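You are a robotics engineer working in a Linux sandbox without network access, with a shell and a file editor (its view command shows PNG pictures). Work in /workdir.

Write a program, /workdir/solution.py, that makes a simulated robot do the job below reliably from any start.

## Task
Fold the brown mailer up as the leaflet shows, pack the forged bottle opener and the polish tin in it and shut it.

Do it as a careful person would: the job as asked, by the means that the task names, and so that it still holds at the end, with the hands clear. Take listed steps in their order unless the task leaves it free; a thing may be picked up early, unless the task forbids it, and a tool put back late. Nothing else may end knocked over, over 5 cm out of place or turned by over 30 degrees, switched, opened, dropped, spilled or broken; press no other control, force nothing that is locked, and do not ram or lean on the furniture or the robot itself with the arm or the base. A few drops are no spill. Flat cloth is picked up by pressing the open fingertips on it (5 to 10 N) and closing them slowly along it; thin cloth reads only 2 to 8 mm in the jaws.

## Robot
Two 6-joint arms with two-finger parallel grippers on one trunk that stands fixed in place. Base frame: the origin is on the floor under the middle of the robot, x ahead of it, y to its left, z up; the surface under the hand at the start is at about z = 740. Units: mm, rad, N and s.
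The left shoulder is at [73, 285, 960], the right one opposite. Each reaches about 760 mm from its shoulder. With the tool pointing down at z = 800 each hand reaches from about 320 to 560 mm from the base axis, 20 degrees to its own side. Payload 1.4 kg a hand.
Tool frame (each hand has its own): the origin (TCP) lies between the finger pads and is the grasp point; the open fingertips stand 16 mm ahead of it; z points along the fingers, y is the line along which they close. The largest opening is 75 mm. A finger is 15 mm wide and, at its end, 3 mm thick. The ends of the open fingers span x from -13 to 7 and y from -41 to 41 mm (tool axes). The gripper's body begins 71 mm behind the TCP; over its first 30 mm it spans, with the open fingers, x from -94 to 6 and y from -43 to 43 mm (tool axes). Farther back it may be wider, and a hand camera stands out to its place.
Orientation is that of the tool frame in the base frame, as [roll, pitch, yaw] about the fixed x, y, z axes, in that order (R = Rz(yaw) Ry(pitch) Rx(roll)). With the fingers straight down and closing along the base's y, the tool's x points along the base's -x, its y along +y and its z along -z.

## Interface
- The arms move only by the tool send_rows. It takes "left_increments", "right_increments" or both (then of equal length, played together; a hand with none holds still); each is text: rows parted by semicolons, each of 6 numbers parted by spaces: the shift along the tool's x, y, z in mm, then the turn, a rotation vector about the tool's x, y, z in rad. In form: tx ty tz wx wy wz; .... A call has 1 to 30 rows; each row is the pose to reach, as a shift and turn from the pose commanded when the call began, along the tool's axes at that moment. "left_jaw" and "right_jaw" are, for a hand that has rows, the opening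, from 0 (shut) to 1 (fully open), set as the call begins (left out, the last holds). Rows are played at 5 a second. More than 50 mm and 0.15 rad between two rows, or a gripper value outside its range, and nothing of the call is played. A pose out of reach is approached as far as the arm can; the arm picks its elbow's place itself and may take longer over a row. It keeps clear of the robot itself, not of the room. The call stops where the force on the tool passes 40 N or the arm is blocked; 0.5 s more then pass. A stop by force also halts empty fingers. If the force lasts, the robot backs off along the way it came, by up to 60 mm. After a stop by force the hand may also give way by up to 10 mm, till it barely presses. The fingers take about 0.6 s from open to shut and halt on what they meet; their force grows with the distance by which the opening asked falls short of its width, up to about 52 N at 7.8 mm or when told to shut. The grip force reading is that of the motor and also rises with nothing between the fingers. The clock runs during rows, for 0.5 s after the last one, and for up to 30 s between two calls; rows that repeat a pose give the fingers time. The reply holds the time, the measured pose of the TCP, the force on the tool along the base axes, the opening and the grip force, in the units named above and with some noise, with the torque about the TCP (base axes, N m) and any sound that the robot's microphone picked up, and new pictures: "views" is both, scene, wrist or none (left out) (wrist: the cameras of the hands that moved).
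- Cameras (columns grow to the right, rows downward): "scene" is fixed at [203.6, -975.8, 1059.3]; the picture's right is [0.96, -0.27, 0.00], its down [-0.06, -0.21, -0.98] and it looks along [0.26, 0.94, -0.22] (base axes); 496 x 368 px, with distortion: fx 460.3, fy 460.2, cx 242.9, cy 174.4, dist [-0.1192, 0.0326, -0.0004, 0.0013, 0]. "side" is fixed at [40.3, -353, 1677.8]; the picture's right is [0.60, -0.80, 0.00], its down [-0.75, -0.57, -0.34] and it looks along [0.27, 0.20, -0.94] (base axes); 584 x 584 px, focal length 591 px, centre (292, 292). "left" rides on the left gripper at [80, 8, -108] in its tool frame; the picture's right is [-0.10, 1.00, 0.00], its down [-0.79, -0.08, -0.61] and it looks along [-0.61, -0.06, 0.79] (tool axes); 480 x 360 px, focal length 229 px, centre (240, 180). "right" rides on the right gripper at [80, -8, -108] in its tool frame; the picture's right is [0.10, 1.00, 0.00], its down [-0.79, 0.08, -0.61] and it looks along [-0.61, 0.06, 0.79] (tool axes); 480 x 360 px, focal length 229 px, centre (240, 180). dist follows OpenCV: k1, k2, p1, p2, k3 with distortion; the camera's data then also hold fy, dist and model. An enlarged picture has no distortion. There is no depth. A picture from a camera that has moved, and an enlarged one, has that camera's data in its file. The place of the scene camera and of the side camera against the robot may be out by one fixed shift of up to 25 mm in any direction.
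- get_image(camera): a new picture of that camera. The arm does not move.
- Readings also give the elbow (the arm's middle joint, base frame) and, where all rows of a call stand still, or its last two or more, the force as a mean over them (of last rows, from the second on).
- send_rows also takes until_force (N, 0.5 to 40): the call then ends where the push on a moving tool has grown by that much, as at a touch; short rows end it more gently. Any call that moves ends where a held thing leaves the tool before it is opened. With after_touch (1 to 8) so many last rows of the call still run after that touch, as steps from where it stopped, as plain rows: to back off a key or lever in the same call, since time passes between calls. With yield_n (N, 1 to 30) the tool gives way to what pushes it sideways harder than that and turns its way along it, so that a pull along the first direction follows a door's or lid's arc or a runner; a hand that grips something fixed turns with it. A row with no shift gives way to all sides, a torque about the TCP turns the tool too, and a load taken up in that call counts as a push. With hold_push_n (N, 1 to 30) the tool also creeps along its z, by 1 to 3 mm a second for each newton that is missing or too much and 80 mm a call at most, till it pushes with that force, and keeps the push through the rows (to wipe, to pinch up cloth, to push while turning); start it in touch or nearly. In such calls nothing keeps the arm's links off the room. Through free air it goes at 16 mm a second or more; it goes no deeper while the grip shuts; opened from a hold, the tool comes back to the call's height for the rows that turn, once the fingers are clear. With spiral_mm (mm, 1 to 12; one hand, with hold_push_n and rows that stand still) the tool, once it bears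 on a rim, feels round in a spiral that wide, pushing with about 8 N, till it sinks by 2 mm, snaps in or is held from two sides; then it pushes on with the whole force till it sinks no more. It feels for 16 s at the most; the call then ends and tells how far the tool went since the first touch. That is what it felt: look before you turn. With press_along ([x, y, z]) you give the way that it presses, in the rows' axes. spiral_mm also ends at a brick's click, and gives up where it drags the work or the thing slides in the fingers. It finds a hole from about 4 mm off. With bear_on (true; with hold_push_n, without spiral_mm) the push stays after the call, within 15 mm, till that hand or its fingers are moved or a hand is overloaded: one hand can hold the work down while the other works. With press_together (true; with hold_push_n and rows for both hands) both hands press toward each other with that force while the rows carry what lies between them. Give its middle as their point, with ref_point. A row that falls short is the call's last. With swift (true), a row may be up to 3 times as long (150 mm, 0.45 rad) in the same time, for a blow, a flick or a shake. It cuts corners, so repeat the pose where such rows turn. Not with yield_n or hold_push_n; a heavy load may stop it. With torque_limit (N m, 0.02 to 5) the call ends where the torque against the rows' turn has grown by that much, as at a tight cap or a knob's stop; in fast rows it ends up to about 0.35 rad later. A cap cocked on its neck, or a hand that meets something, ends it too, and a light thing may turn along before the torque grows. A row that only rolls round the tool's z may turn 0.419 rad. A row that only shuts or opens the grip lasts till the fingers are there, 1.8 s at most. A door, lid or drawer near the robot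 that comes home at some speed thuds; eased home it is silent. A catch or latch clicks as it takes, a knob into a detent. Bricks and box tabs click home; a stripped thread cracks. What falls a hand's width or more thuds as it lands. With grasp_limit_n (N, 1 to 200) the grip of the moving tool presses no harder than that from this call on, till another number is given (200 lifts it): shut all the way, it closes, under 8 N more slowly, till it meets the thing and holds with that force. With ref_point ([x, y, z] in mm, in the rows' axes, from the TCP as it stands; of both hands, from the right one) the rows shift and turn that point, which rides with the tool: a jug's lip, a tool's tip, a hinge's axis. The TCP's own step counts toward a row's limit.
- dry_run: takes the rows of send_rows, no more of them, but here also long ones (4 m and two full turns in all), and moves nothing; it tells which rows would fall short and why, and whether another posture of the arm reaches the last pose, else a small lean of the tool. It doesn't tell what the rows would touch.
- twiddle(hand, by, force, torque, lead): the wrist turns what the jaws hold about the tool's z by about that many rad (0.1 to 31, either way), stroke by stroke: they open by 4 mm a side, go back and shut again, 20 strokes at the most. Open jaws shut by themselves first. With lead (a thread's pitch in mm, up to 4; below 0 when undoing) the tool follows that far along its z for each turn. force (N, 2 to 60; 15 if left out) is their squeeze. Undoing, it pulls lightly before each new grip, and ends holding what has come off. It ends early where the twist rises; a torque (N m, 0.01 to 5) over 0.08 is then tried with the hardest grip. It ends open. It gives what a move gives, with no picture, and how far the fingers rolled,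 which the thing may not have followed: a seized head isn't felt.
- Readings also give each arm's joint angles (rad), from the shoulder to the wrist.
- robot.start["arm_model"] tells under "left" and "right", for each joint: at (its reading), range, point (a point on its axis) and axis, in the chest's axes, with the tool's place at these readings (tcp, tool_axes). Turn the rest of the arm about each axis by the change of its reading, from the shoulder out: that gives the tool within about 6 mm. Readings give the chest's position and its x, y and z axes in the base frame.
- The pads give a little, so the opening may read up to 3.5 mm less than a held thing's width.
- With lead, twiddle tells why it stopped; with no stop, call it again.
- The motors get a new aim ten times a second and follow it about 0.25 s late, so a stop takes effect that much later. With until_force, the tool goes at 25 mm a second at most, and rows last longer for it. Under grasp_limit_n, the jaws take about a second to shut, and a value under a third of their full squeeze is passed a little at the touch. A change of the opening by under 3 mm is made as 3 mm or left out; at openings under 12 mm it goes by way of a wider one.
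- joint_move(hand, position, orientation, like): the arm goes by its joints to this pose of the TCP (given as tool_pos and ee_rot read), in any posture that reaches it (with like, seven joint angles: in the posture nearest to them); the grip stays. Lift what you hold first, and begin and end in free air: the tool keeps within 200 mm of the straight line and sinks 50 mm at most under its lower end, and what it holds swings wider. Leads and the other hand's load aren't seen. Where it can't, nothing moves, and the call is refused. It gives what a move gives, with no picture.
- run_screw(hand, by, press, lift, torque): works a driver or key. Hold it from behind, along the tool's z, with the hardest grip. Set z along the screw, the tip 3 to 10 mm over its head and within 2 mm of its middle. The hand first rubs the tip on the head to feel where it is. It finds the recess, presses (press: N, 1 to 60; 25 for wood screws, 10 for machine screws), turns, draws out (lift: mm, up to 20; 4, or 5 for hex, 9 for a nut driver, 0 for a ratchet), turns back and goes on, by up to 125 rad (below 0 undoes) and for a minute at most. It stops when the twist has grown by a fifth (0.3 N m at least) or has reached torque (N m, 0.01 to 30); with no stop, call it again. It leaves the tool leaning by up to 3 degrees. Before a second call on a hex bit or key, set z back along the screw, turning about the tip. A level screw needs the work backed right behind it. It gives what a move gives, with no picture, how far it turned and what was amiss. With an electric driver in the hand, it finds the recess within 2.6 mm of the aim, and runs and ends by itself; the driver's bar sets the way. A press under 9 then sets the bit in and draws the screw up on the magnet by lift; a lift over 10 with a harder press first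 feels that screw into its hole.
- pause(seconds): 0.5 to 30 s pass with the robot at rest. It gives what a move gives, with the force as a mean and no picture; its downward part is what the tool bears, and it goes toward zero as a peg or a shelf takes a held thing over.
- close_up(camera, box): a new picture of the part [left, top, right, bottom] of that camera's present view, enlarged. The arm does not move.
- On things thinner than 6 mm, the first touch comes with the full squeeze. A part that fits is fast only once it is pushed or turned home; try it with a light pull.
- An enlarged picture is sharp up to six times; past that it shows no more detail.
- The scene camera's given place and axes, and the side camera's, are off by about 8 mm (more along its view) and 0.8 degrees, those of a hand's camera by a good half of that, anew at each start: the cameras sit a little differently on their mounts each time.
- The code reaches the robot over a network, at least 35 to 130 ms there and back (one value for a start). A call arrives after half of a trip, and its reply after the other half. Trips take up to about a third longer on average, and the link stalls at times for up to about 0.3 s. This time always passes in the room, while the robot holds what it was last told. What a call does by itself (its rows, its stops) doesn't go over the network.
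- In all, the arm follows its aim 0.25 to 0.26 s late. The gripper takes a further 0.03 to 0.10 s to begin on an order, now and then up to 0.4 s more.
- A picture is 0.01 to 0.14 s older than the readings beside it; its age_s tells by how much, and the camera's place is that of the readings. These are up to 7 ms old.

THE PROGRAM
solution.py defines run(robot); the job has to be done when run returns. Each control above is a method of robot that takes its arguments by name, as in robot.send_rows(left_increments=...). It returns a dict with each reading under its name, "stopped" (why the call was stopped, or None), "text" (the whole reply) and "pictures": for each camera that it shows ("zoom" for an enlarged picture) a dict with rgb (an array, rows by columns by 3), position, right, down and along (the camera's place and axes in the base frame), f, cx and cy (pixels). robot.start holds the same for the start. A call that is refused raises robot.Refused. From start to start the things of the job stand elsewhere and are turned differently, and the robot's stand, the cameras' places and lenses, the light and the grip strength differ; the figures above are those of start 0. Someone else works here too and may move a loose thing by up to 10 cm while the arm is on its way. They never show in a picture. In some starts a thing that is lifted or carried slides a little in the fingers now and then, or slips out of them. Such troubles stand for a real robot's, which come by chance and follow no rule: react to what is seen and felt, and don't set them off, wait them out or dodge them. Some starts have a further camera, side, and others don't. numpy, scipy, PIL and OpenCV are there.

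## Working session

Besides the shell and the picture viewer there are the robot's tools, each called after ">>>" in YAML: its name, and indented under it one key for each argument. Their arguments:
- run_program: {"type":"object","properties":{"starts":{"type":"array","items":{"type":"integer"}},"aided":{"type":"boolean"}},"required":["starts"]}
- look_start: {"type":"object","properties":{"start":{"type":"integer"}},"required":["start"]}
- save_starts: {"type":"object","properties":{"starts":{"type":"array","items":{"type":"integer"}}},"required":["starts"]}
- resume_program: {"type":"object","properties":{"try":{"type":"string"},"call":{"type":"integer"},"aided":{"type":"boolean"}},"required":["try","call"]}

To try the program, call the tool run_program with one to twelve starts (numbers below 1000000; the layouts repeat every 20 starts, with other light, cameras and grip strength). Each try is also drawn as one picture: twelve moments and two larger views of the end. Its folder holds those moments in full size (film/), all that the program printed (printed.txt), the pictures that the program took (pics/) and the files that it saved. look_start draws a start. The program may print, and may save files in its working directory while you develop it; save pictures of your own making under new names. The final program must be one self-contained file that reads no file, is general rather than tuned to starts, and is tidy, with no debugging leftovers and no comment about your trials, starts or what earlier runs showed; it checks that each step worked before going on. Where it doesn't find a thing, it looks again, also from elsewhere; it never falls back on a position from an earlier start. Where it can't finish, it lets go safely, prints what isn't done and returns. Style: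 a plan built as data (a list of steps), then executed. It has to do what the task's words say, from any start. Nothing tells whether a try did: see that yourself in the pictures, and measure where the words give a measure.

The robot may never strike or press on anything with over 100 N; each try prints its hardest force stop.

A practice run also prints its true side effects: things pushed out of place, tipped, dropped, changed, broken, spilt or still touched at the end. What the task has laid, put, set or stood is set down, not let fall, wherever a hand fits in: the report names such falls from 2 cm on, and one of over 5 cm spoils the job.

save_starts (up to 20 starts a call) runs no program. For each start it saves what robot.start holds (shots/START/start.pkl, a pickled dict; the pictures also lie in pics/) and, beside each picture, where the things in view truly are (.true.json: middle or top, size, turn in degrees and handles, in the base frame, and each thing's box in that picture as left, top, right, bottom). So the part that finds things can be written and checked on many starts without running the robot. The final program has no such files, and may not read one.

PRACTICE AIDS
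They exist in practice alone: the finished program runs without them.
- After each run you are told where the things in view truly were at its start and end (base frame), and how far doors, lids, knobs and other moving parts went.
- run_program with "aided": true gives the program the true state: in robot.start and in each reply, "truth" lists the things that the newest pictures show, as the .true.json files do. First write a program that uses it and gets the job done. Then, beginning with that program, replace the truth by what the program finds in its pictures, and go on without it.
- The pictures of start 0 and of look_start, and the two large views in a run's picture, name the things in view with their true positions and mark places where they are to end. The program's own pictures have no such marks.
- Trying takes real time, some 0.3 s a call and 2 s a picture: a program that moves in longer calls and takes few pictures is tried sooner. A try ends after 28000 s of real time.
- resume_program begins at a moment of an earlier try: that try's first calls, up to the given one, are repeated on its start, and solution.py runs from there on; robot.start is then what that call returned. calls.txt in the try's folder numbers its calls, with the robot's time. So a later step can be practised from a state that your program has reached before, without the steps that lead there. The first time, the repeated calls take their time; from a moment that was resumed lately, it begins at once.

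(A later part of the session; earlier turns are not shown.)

View /workdir/w/m_side0.png

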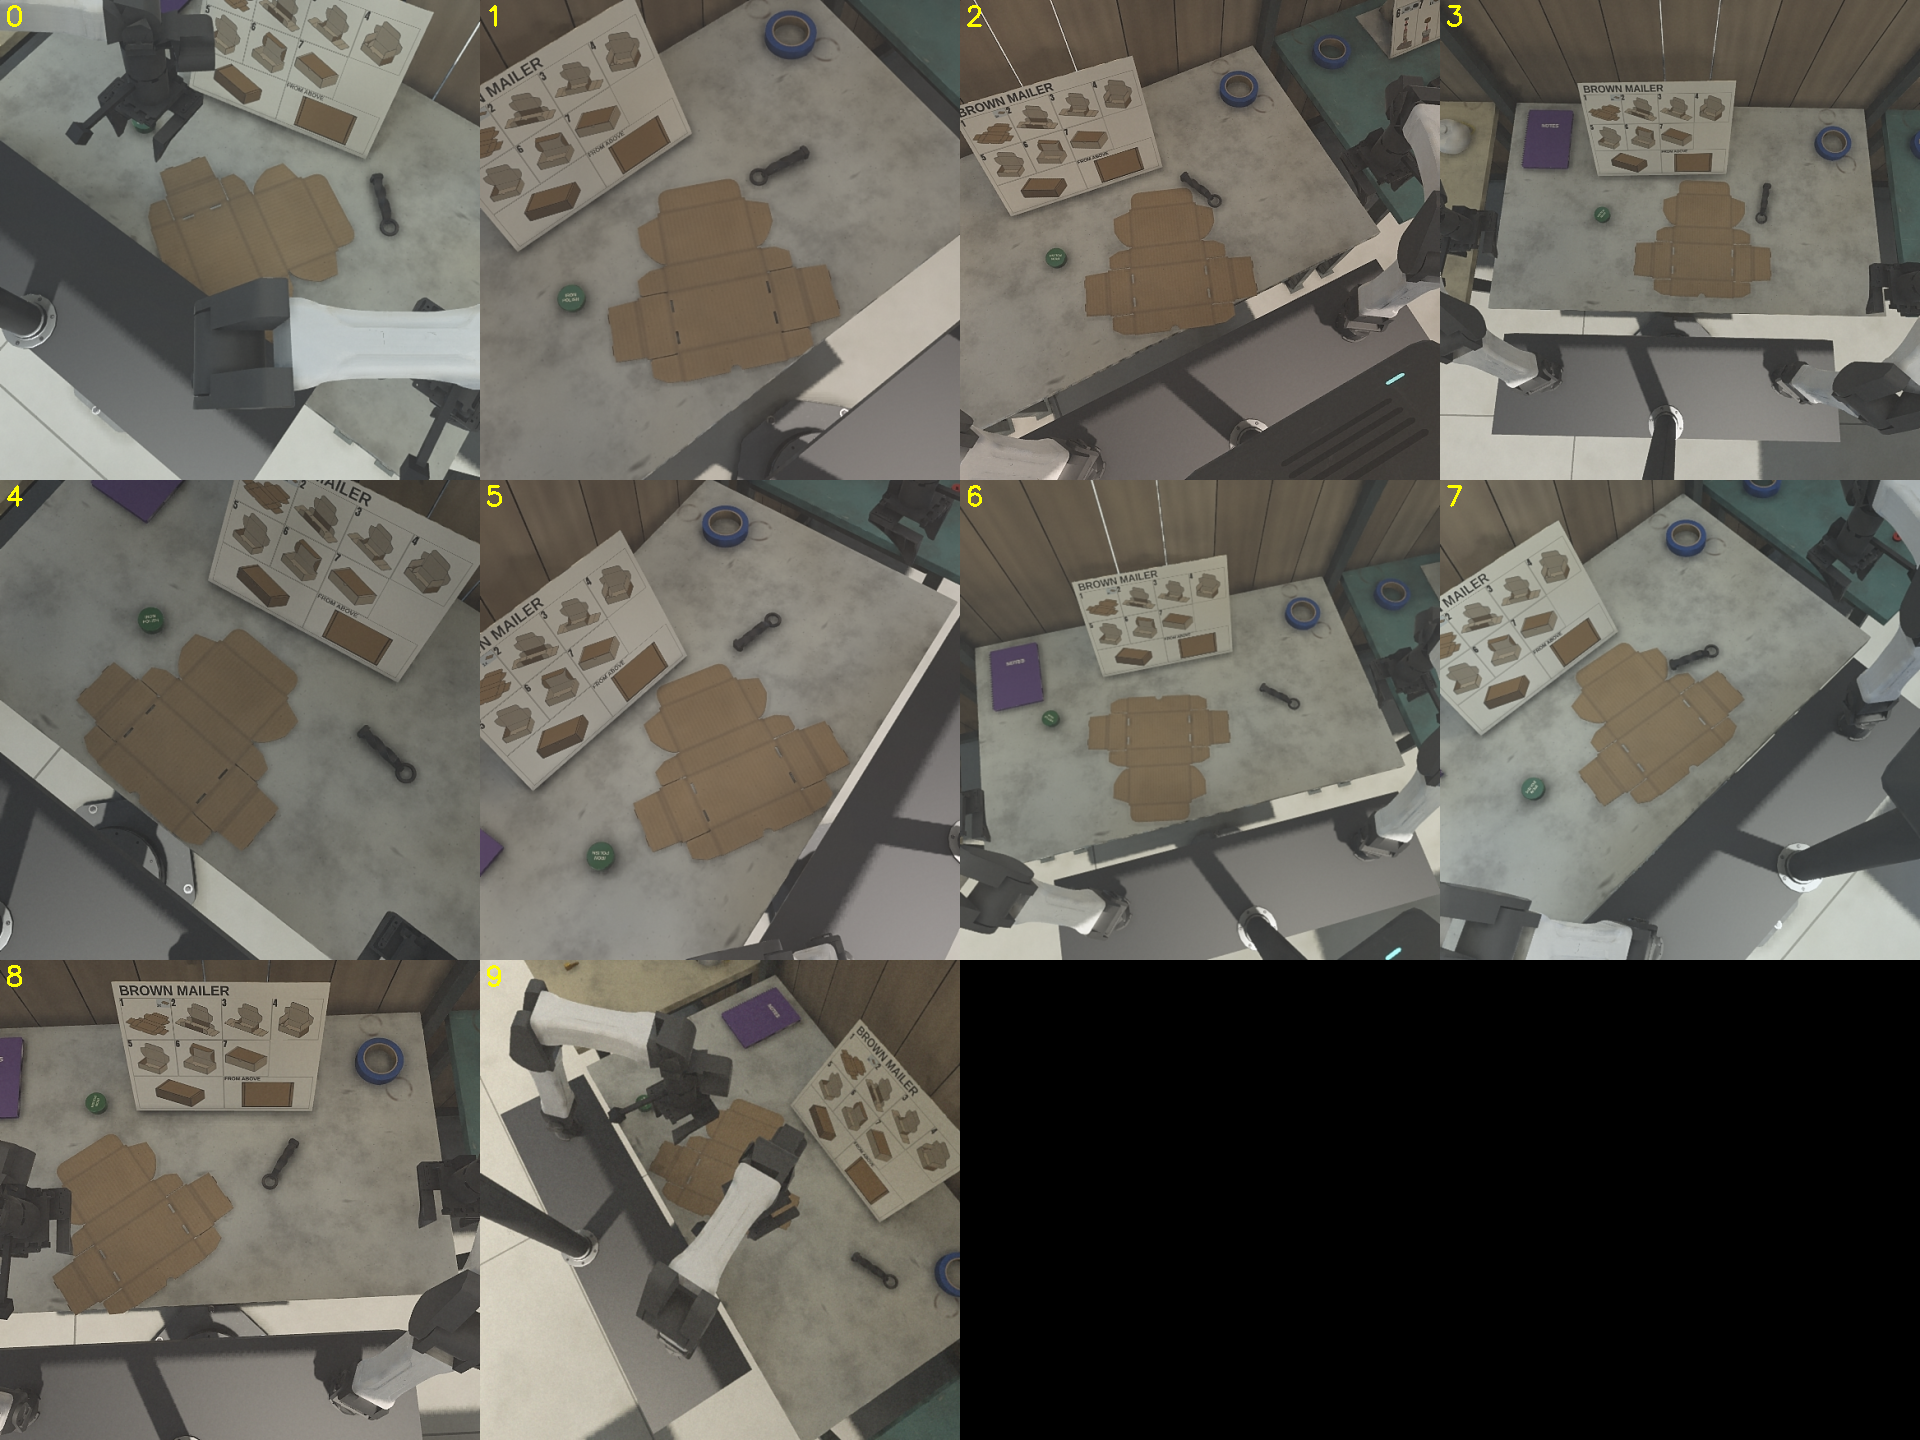

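View /workdir/w/m_side1.png

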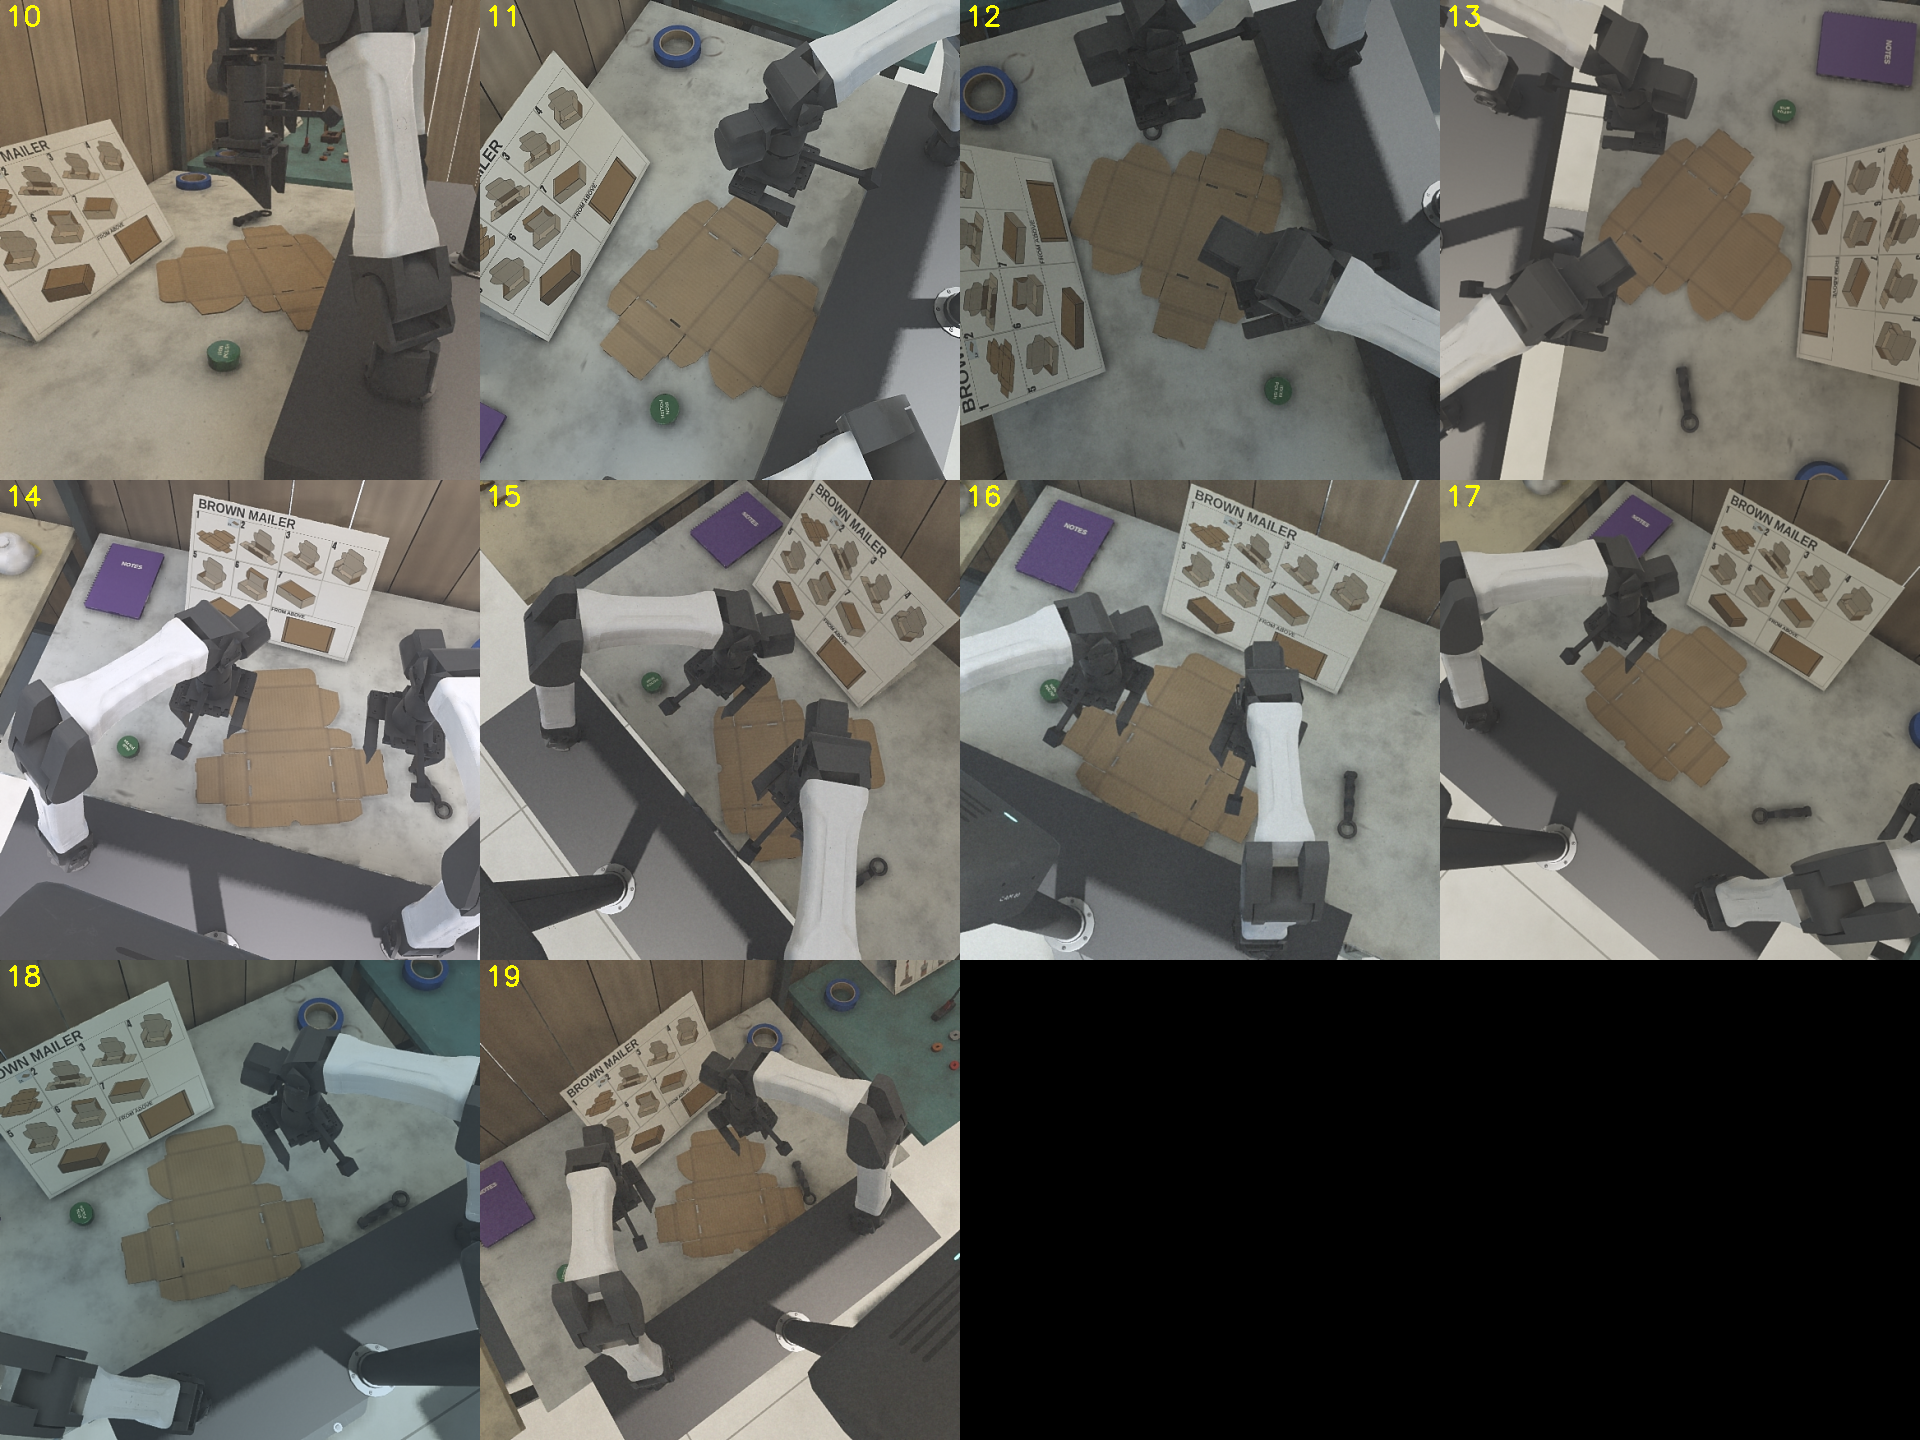

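```bash
cd /workdir; cat > solution.py <<'E'
import pickle
def run(robot):
    out={}
    for n,b in dict(leaf=[130,20,405,165],l1=[140,40,275,105],l2=[265,40,400,105],l3=[150,85,290,135],blank=[50,170,300,395],b1=[50,300,170,400],b2=[170,230,300,330],b3=[55,180,200,290],b4=[130,290,280,400],op=[305,185,385,265],tin=[95,105,145,155]).items():
        r=robot.close_up(camera='side',box=b)
        out[n]=r['pictures']['zoom']
        print(n,r['text'][:300])
    pickle.dump(out,open('zoom.pkl','wb'))
    import inspect
    print([a for a in dir(robot) if not a.startswith('_')])
E
```

```text
(no output)
```

>>> run_program:
  starts: [8]
  aided: true

```text
start 8: the program ran to its end; ended at 1 s after 11 calls; force stops 0; side effects: none; picture: runs/002_start8/film.png
truly, at the start (base frame, mm): brown mailer middle [374.0, 99.0, 741.0], turned -58.0 degrees; forged bottle opener middle [540.0, -219.0, 750.0], turned 145.0 degrees; brown mailer inside top [378.0, 101.0, 743.0], turned -58.0 degrees; polish tin middle [710.0, 210.0, 750.0], turned 165.0 degrees; brown mailer left outer wall middle [307.0, 204.0, 741.0], turned to -0.0 degrees (shut 90.0, open 0.0); brown mailer left wall top middle [291.0, 229.0, 741.0], turned to 0.0 degrees (shut 90.0, open 0.0); brown mailer left back ear middle [379.0, 243.0, 741.0], turned to 0.0 degrees (shut 90.0, open 0.0); brown mailer left inner wall middle [276.0, 254.0, 741.0], turned to 0.0 degrees (shut 90.0, open 0.0); brown mailer left front ear middle [241.0, 156.0, 741.0], turned to -0.0 degrees (shut 90.0, open 0.0); brown mailer back wall middle [445.0, 143.0, 741.0], turned to -0.0 degrees (shut 90.0, open 0.0); brown mailer left lid wing middle [457.0, 277.0, 741.0], turned to 0.0 degrees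 (shut 90.0, open 0.0); brown mailer front wall middle [305.0, 54.0, 741.0], turned to 0.0 degrees (shut 90.0, open 0.0); brown mailer lid middle [513.0, 187.0, 741.0], turned to -0.0 degrees (shut 90.0, open 0.0); brown mailer right outer wall middle [441.0, -7.0, 741.0], turned to -0.0 degrees (shut 90.0, open 0.0); brown mailer right back ear middle [507.0, 41.0, 741.0], turned to 0.0 degrees (shut 90.0, open 0.0); brown mailer tuck flap middle [579.0, 228.0, 741.0], turned to -0.0 degrees (shut 90.0, open 0.0)
truly, at the end (base frame, mm): brown mailer middle [374.0, 99.0, 741.0], turned -58.0 degrees; forged bottle opener middle [540.0, -219.0, 750.0], turned 145.0 degrees; brown mailer inside top [378.0, 101.0, 743.0], turned -58.0 degrees; polish tin middle [710.0, 210.0, 750.0], turned 165.0 degrees; brown mailer left outer wall middle [307.0, 204.0, 741.0], turned to -0.0 degrees (shut 90.0, open 0.0); brown mailer left wall top middle [291.0, 229.0, 741.0], turned to 0.0 degrees (shut 90.0, open 0.0); brown mailer left back ear middle [379.0, 243.0, 741.0], turned to 0.0 degrees (shut 90.0, open 0.0); brown mailer left inner wall middle [276.0, 254.0, 741.0], turned to 0.0 degrees (shut 90.0, open 0.0); brown mailer left front ear middle [241.0, 156.0, 741.0], turned to -0.0 degrees (shut 90.0, open 0.0); brown mailer back wall middle [445.0, 143.0, 741.0], turned to -0.0 degrees (shut 90.0, open 0.0); brown mailer left lid wing middle [457.0, 277.0, 741.0], turned to 0.0 degrees (shut 90.0, open 0.0); brown mailer front wall middle [305.0, 54.0, 741.0], turned to 0.0 degrees (shut 90.0, open 0.0); brown mailer lid middle [513.0, 187.0, 741.0], turned to -0.0 degrees (shut 90.0, open 0.0); brown mailer right outer wall middle [441.0, -7.0, 741.0], turned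 to -0.0 degrees (shut 90.0, open 0.0); brown mailer right back ear middle [507.0, 41.0, 741.0], turned to 0.0 degrees (shut 90.0, open 0.0); brown mailer tuck flap middle [579.0, 228.0, 741.0], turned to -0.0 degrees (shut 90.0, open 0.0)
truly, parts that move: brown mailer left outer wall turns from 90 (shut) to 0 (open) degrees: -0 at the start, -0 to -0 on the way, -0 at the end; brown mailer left wall top turns from 90 (shut) to 0 (open) degrees: 0 at the start, 0 to 0 on the way, 0 at the end; brown mailer left back ear turns from 90 (shut) to 0 (open) degrees: 0 at the start, 0 to 0 on the way, 0 at the end; brown mailer left inner wall turns from 90 (shut) to 0 (open) degrees: 0 at the start, 0 to 0 on the way, 0 at the end; brown mailer left front ear turns from 90 (shut) to 0 (open) degrees: -0 at the start, -0 to -0 on the way, -0 at the end; brown mailer back wall turns from 90 (shut) to 0 (open) degrees: -0 at the start, -0 to -0 on the way, -0 at the end; brown mailer left lid wing turns from 90 (shut) to 0 (open) degrees: 0 at the start, 0 to 0 on the way, 0 at the end; brown mailer front wall turns from 90 (shut) to 0 (open) degrees: 0 at the start, 0 to 0 on the way, 0 at the end
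leaf 2.12 times; it has an f, cx and cy of its own
l1 4.33 times; it has an f, cx and cy of its own
l2 4.33 times; it has an f, cx and cy of its own
l3 4.17 times; it has an f, cx and cy of its own
blank 2.34 times; it has an f, cx and cy of its own
b1 4.87 times; it has an f, cx and cy of its own
b2 4.49 times; it has an f, cx and cy of its own
b3 4.03 times; it has an f, cx and cy of its own
b4 3.89 times; it has an f, cx and cy of its own
op 7.30 times; it has an f, cx and cy of its own
tin 11.68 times; it has an f, cx and cy of its own
['Refused', 'start']
```

```bash
cd /workdir; ls -R runs/002_start8; python3 -c "
import pickle,cv2,numpy as np
z=pickle.load(open('runs/002_start8/zoom.pkl','rb'))
for k,v in z.items(): print(k,v['rgb'].shape); cv2.imwrite('w/z_%s.png'%k,v['rgb'][:,:,::-1])
cv2.imwrite('w/z_l.png',cv2.resize(np.vstack([z[k]['rgb'][:,:,::-1] for k in ['l1','l2','l3']]),None,fx=2,fy=2,interpolation=cv2.INTER_CUBIC))
"
```

```text
runs/002_start8:
calls.txt
film
film.png
pics
printed.txt
solution.py
zoom.pkl

runs/002_start8/film:
00_0s.png
01_0s.png
02_0s.png
03_0s.png
04_0s.png
05_0s.png
06_1s.png
07_1s.png
08_1s.png
09_1s.png
10_1s.png
11_1s.png

runs/002_start8/pics:
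000_left.json
000_left.png
000_right.json
000_right.png
000_scene.json
000_scene.png
000_side.json
000_side.png
001_zoom.json
001_zoom.png
002_zoom.json
002_zoom.png
003_zoom.json
003_zoom.png
004_zoom.json
004_zoom.png
005_zoom.json
005_zoom.png
006_zoom.json
006_zoom.png
007_zoom.json
007_zoom.png
008_zoom.json
008_zoom.png
009_zoom.json
009_zoom.png
010_zoom.json
010_zoom.png
011_zoom.json
011_zoom.png
leaf (584, 584, 3)
l1 (584, 584, 3)
l2 (584, 584, 3)
l3 (584, 584, 3)
blank (584, 584, 3)
b1 (584, 584, 3)
b2 (584, 584, 3)
b3 (584, 584, 3)
b4 (584, 584, 3)
op (584, 584, 3)
tin (584, 584, 3)
```

View /workdir/w/z_l.png

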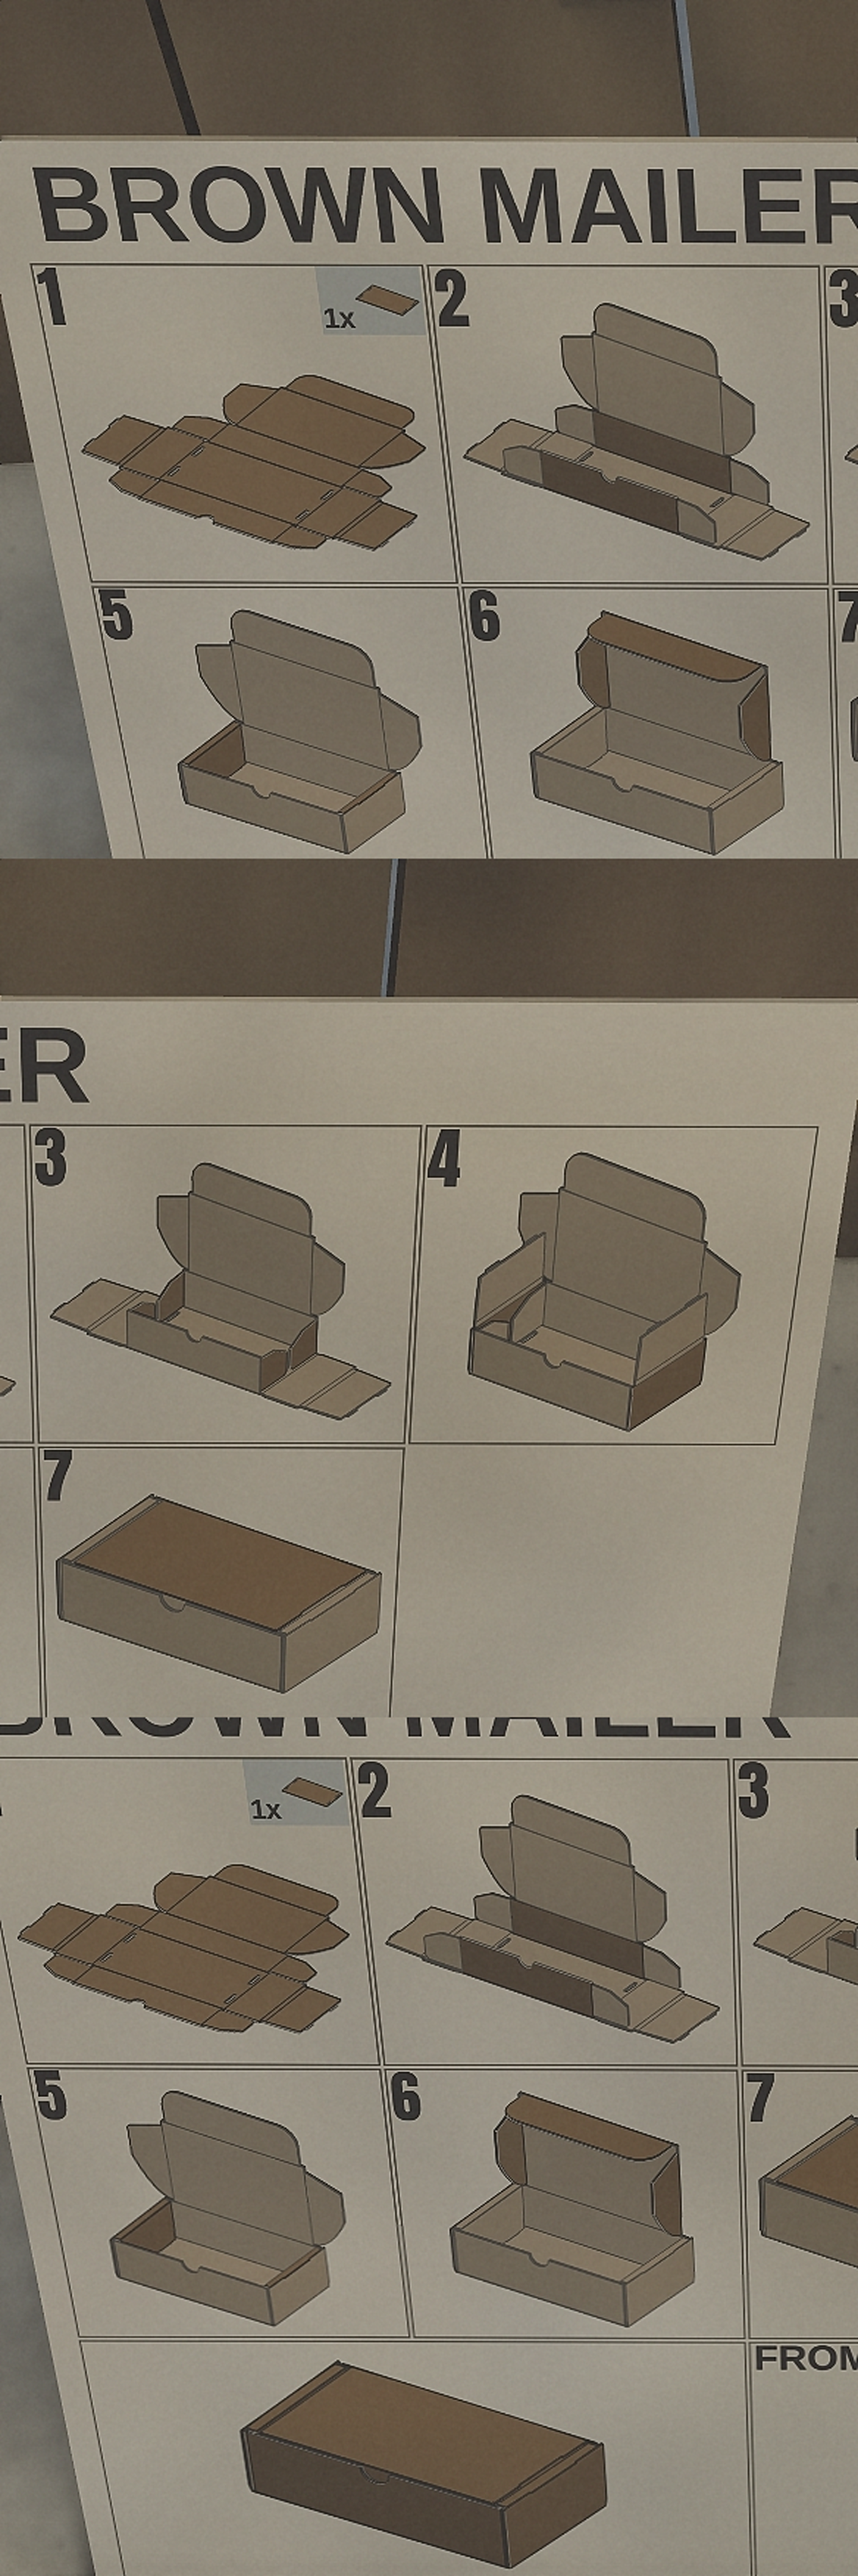

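View /workdir/runs/002_start8/film.png

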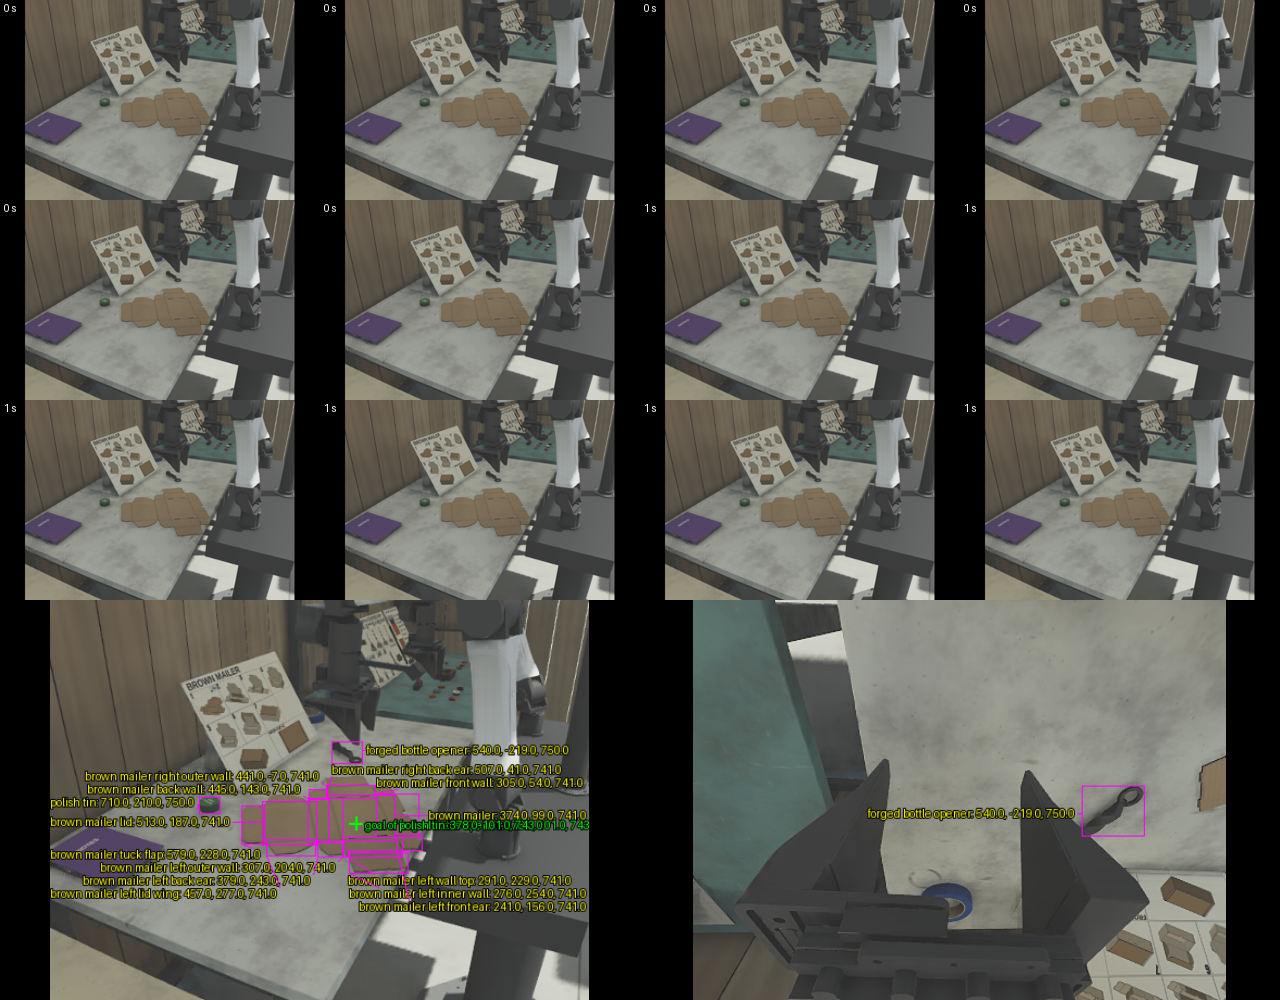

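```bash
cd /workdir; python3 -c "
import pickle,cv2,numpy as np
z=pickle.load(open('runs/002_start8/zoom.pkl','rb'))
g=lambda k:z[k]['rgb'][:,:,::-1]
cv2.imwrite('w/z_b.png',np.vstack([np.hstack([g('b1'),g('b2'),g('op')]),np.hstack([g('b3'),g('b4'),g('tin')])]))
"
python3 - <<'E'
import json,glob,numpy as np,collections
acc=collections.defaultdict(list)
for i in range(20):
    T={}
    for f in glob.glob('/workdir/shots/%d/pics/*.true.json'%i):
        for t in json.load(open(f))['things']: T[t['name']]=t
    m=T['brown mailer']; c=np.array(m['centre'])
    # yaw from far parts
    l=np.array(T['brown mailer lid']['centre'])-c
    v=l/np.linalg.norm(l); u=np.array([v[1],-v[0],0])
    for n,t in T.items():
        if not n.startswith('brown'): continue
        for k in ('centre','pivot','top','handles'):
            if k in t:
                p=np.array(t[k]).reshape(-1,3)[0]-c
                acc[n,k].append([p@u,p@v,p[2]+741-740])
        if 'axis' in t: acc[n,'axis'].append([np.dot(t['axis'],u),np.dot(t['axis'],v),0])
for k in sorted(acc): print(k,len(acc[k]),np.mean(acc[k],0).round(1),np.std(acc[k],0).round(1))
E
```

```text
Traceback (most recent call last):
  File "<stdin>", line 9, in <module>
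KeyError: 'brown mailer lid'
```

View /workdir/w/z_b.png

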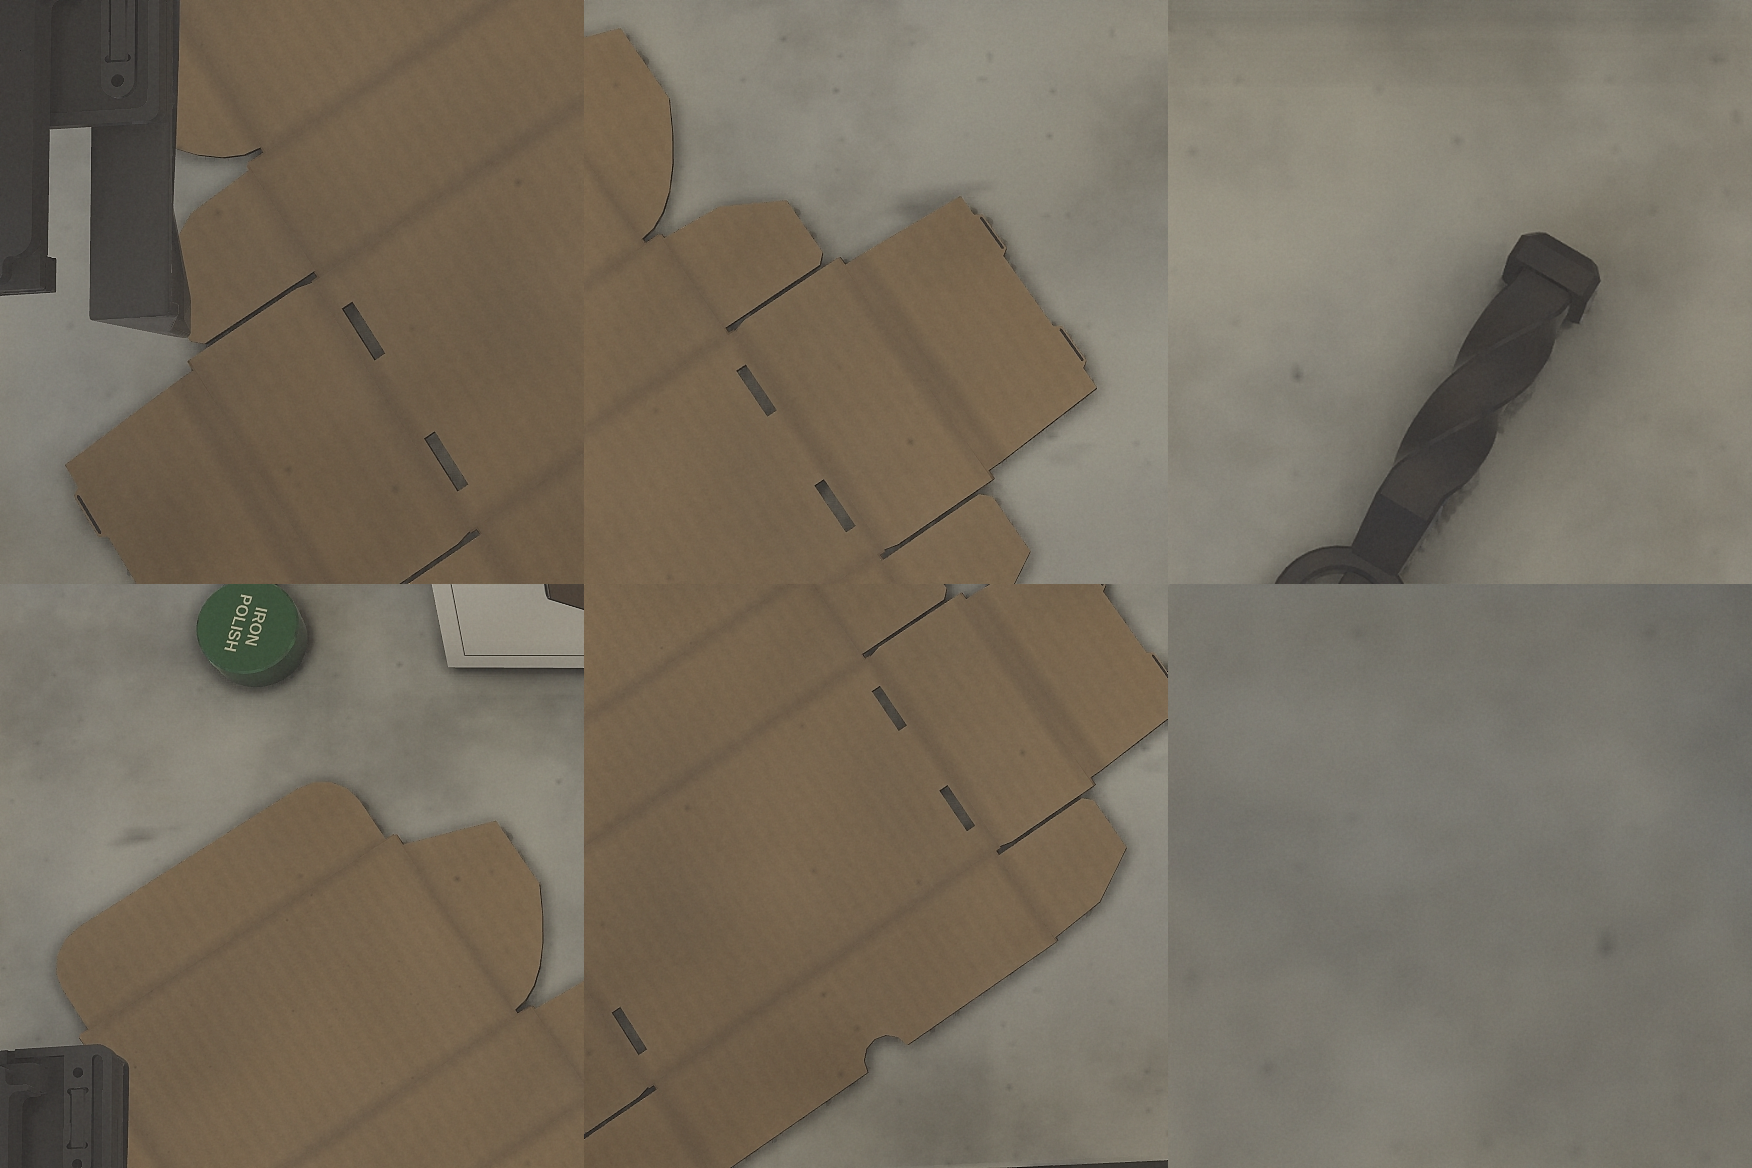

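```bash
cd /workdir; python3 - <<'E'
import json,glob,numpy as np,collections
acc=collections.defaultdict(list)
for i in range(20):
    T={}
    for f in glob.glob('/workdir/shots/%d/pics/*.true.json'%i):
        for t in json.load(open(f))['things']: T[t['name']]=t
    m=T['brown mailer']; c=np.array(m['centre'])
    if 'brown mailer lid' not in T: continue
    l=np.array(T['brown mailer lid']['centre'])-c
    v=l/np.linalg.norm(l); u=np.array([v[1],-v[0],0])
    for n,t in T.items():
        if not n.startswith('brown'): continue
        for k in ('centre','pivot','top','handles'):
            if k in t:
                p=np.array(t[k]).reshape(-1,3)[0]-c
                acc[n,k].append([p@u,p@v,p[2]+741-740])
        if 'axis' in t: acc[n,'axis'].append([np.dot(t['axis'],u),np.dot(t['axis'],v),0])
for k in sorted(acc): print(k,len(acc[k]),np.mean(acc[k],0).round(1),np.std(acc[k],0).round(1)[:2])
E
```

```text
('brown mailer', 'centre') 8 [0. 0. 1.] [0. 0.]
('brown mailer back wall', 'axis') 8 [1. 0. 0.] [0. 0.]
('brown mailer back wall', 'centre') 8 [ 0.2 83.3  1. ] [0.4 0.6]
('brown mailer back wall', 'pivot') 8 [ 0.1 56.4  1. ] [0.3 0.5]
('brown mailer front wall', 'axis') 6 [-1. -0.  0.] [0. 0.]
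('brown mailer front wall', 'centre') 6 [  0.3 -82.6   1. ] [0.4 0.1]
('brown mailer front wall', 'pivot') 6 [  0.3 -56.3   1. ] [0.4 0.3]
('brown mailer inside', 'top') 8 [-0.1  3.9  3. ] [0.3 0.4]
('brown mailer left back ear', 'axis') 7 [-0.  1.  0.] [0. 0.]
('brown mailer left back ear', 'centre') 7 [-119.7   81.6    1. ] [0.4 0.4]
('brown mailer left back ear', 'handles') 7 [-139.5   77.7    1. ] [0.3 0.3]
('brown mailer left back ear', 'pivot') 7 [-94.8  83.8   1. ] [0.3 0.3]
('brown mailer left front ear', 'axis') 7 [-0.  1.  0.] [0. 0.]
('brown mailer left front ear', 'centre') 7 [-119.7  -81.5    1. ] [0.4 0.4]
('brown mailer left front ear', 'handles') 7 [-139.3  -77.8    1. ] [0.4 0.6]
('brown mailer left front ear', 'pivot') 7 [-94.9 -83.7   1. ] [0.4 0.4]
('brown mailer left inner wall', 'axis') 6 [-0.  1.  0.] [0. 0.]
('brown mailer left inner wall', 'centre') 6 [-1.841e+02  1.000e-01  1.000e+00] [0.4 0.4]
('brown mailer left inner wall', 'handles') 6 [-202.1   -0.     1. ] [0.5 0.6]
('brown mailer left inner wall', 'pivot') 6 [-1.579e+02 -1.000e-01  1.000e+00] [0.4 0.4]
('brown mailer left lid wing', 'axis') 6 [-0.  1.  0.] [0. 0.]
('brown mailer left lid wing', 'centre') 6 [-106.2  165.9    1. ] [0.3 0.4]
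('brown mailer left lid wing', 'handles') 6 [-122.9  178.1    1. ] [0.2 0.4]
('brown mailer left lid wing', 'pivot') 6 [-87.  162.7   1. ] [0.3 0.6]
('brown mailer left outer wall', 'axis') 7 [-0.  1.  0.] [0. 0.]
('brown mailer left outer wall', 'centre') 7 [-124.9   -0.2    1. ] [0.3 0.2]
('brown mailer left outer wall', 'pivot') 7 [-98.4   0.    1. ] [0.2 0.4]
('brown mailer left wall top', 'axis') 7 [-0.  1.  0.] [0. 0.]
('brown mailer left wall top', 'centre') 7 [-1.548e+02 -1.000e-01  1.000e+00] [0.5 0.4]
('brown mailer left wall top', 'pivot') 7 [-1.512e+02 -1.000e-01  1.000e+00] [0.4 0.5]
('brown mailer lid', 'axis') 8 [1. 0. 0.] [0. 0.]
('brown mailer lid', 'centre') 8 [  0.  164.6   1. ] [0.  0.5]
('brown mailer lid', 'pivot') 8 [1.000e-01 1.094e+02 1.000e+00] [0.3 0.4]
('brown mailer right back ear', 'axis') 7 [-0. -1.  0.] [0. 0.]
('brown mailer right back ear', 'centre') 7 [119.8  81.8   1. ] [0.3 0.6]
('brown mailer right back ear', 'handles') 7 [139.7  77.8   1. ] [0.4 0.6]
('brown mailer right back ear', 'pivot') 7 [94.7 83.9  1. ] [0.4 0.6]
('brown mailer right front ear', 'axis') 4 [ 0. -1.  0.] [0. 0.]
('brown mailer right front ear', 'centre') 4 [119.8 -81.8   1. ] [0.2 0.1]
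('brown mailer right front ear', 'handles') 4 [139.5 -77.8   1. ] [0.4 0.2]
('brown mailer right front ear', 'pivot') 4 [ 94.9 -83.8   1. ] [0.3 0.5]
('brown mailer right inner wall', 'axis') 4 [ 0. -1.  0.] [0. 0.]
('brown mailer right inner wall', 'centre') 4 [184.3   0.2   1. ] [0.4 0.7]
('brown mailer right inner wall', 'handles') 4 [202.4   0.5   1. ] [0.3 0.6]
('brown mailer right inner wall', 'pivot') 4 [158.2   0.    1. ] [0.3 0.3]
('brown mailer right lid wing', 'axis') 4 [-0. -1.  0.] [0. 0.]
('brown mailer right lid wing', 'centre') 4 [106.2 165.3   1. ] [0.2 0.7]
('brown mailer right lid wing', 'handles') 4 [123.2 177.7   1. ] [0.5 0.7]
('brown mailer right lid wing', 'pivot') 4 [ 87.2 162.5   1. ] [0.5 0.5]
('brown mailer right outer wall', 'axis') 6 [ 0. -1.  0.] [0. 0.]
('brown mailer right outer wall', 'centre') 6 [125.   -0.2   1. ] [0.4 0.5]
('brown mailer right outer wall', 'pivot') 6 [98.1 -0.   1. ] [0.3 0.5]
('brown mailer right wall top', 'axis') 5 [ 0. -1.  0.] [0. 0.]
('brown mailer right wall top', 'centre') 5 [154.7  -0.2   1. ] [0.2 0.6]
('brown mailer right wall top', 'pivot') 5 [ 1.512e+02 -1.000e-01  1.000e+00] [0.2 0.5]
('brown mailer tuck flap', 'axis') 4 [ 1. -0.  0.] [0. 0.]
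('brown mailer tuck flap', 'centre') 4 [2.000e-01 2.421e+02 1.000e+00] [0.4 0.1]
('brown mailer tuck flap', 'handles') 4 [  0.4 257.2   1. ] [0.7 0.4]
('brown mailer tuck flap', 'pivot') 4 [-1.00e-01  2.19e+02  1.00e+00] [0.4 0.2]
```

```bash
mkdir -p /workdir/dev; cd /workdir; cat > dev/base0.py <<'E'
import pickle, numpy as np, cv2, time
from scipy.spatial.transform import Rotation as Rot
def rotv(v): return Rot.from_rotvec(v).as_matrix()
def logR(R): return Rot.from_matrix(R).as_rotvec()
def pose(R,p):
    T=np.eye(4); T[:3,:3]=R; T[:3,3]=p; return T
def inv(T): return pose(T[:3,:3].T,-T[:3,:3].T@T[:3,3])
def Rx(a): return rotv([np.radians(a),0,0])
def Ry(a): return rotv([0,np.radians(a),0])
def Rz(a): return rotv([0,0,np.radians(a)])
DOWN=np.diag([-1.,1,-1])
def meas(r,h): return pose(Rot.from_euler('xyz',r[h+'_ee_rot']).as_matrix(),r[h+'_tool_pos'])
def between(A,B,s): return pose(A[:3,:3]@rotv(s*logR(A[:3,:3].T@B[:3,:3])),A[:3,3]*(1-s)+B[:3,3]*s)
class Rig:
    def __init__(s,robot):
        s.robot=robot; s.r=robot.start; s.cmd={h:meas(s.r,h) for h in('left','right')}; s.log=[]
    def note(s,tag,r,**k):
        if 'left_tool_pos' in r: s.r=r
        s.log.append(dict(tag=tag,r=r,cmd={h:T.copy() for h,T in s.cmd.items()},**k))
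    def save(s): pickle.dump(s.log,open('log.pkl','wb'))
    def go(s,tag='',step=30,rstep=0.12,hold=0,jaw={},views=None,kw={},**paths):
        rows={}
        for h,P in paths.items():
            if isinstance(P,np.ndarray): P=[P]
            L=[];A=s.cmd[h]
            for B in P:
                n=max(1,int(np.ceil(max(np.linalg.norm(B[:3,3]-A[:3,3])/step,np.linalg.norm(logR(A[:3,:3].T@B[:3,:3]))/rstep))))
                L+=[between(A,B,(i+1)/n) for i in range(n)];A=B
            rows[h]=L
        n=max(map(len,rows.values()))+hold
        for h in rows: rows[h]+=[rows[h][-1]]*(n-len(rows[h]))
        for i in range(0,n,30):
            a=dict(kw)
            for h,L in rows.items():
                C=inv(s.cmd[h])
                a[h+'_increments']='; '.join(' '.join('%.4f'%x for x in np.r_[(C@T)[:3,3],logR((C@T)[:3,:3])]) for T in L[i:i+30])
                if h in jaw: a[h+'_jaw']=jaw[h]
                s.cmd[h]=L[i:i+30][-1]
            if views and i+30>=n: a['views']=views
            r=s.robot.send_rows(**a); s.note(tag,r)
            if r['stopped']:
                print(tag,'STOPPED',r['stopped'])
                for h in rows: s.cmd[h]=meas(r,h)
                break
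        return r
    def zoom(s,tag,cam,pts,size):
        p=s.robot.start['pictures'][cam] if not hasattr(s,'cams') else s.cams[cam]
        d=np.array(pts,float)-p['position']; z=d@p['along']
        x=p['f']*(d@p['right'])/z+p['cx'];y=p['f']*(d@p['down'])/z+p['cy'];w=p['f']*size/z/2
        H,W=p['rgb'].shape[:2]
        b=[int(max(0,x-w)),int(max(0,y-w*H/W)),int(min(W,x+w)),int(min(H,y+w*H/W))]
        r=s.robot.close_up(camera=cam,box=b); s.note(tag,r); return r
def thing(r,n):
    for t in r['truth'] if isinstance(r['truth'],list) else r['truth']['things']:
        if t['name']==n: return t
def boxframe(r):
    t=thing(r,'brown mailer'); return pose(Rz(t['yaw']+90),[t['centre'][0],t['centre'][1],740])
E
cat > dev/e1.py <<'E'
def run(robot):
    g=Rig(robot); B=boxframe(robot.start); print(B)
    g.note('start',robot.start)
    P=lambda u,v,w=0:(B@[u,v,w,1])[:3]
    for u,v in [(-125,-20),(0,-20),(125,-20),(-70,180),(70,180),(-100,90),(100,90)]:
        g.zoom('blank','side',P(u,v),230)
    rng=np.random.default_rng(0)
    for h,sg in(('left',1),('right',-1)):
        home=g.cmd[h].copy()
        for i in range(22):
            yaw=-sg*rng.uniform(-30,110); R=Rz(yaw)@Ry(rng.uniform(-40,10))@Rx(rng.uniform(-25,25))@DOWN
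            p=P(-sg*rng.uniform(-40,140),rng.uniform(-80,80),rng.uniform(60,170))
            r=g.go('cal',views='wrist',hold=2,jaw={h:[1,1,0.5,0][i%4]},**{h:pose(R,p)})
            if i in (0,1): print(r['text'])
            M=meas(r,h); print(h,(M[:3,3]-g.cmd[h][:3,3]).round(1),logR(M[:3,:3]@g.cmd[h][:3,:3].T).round(3),r[h+'_contact_force'])
        g.go('home',**{h:home})
    g.save()
E
cat dev/base0.py dev/e1.py > solution.py
```

```text
(no output)
```

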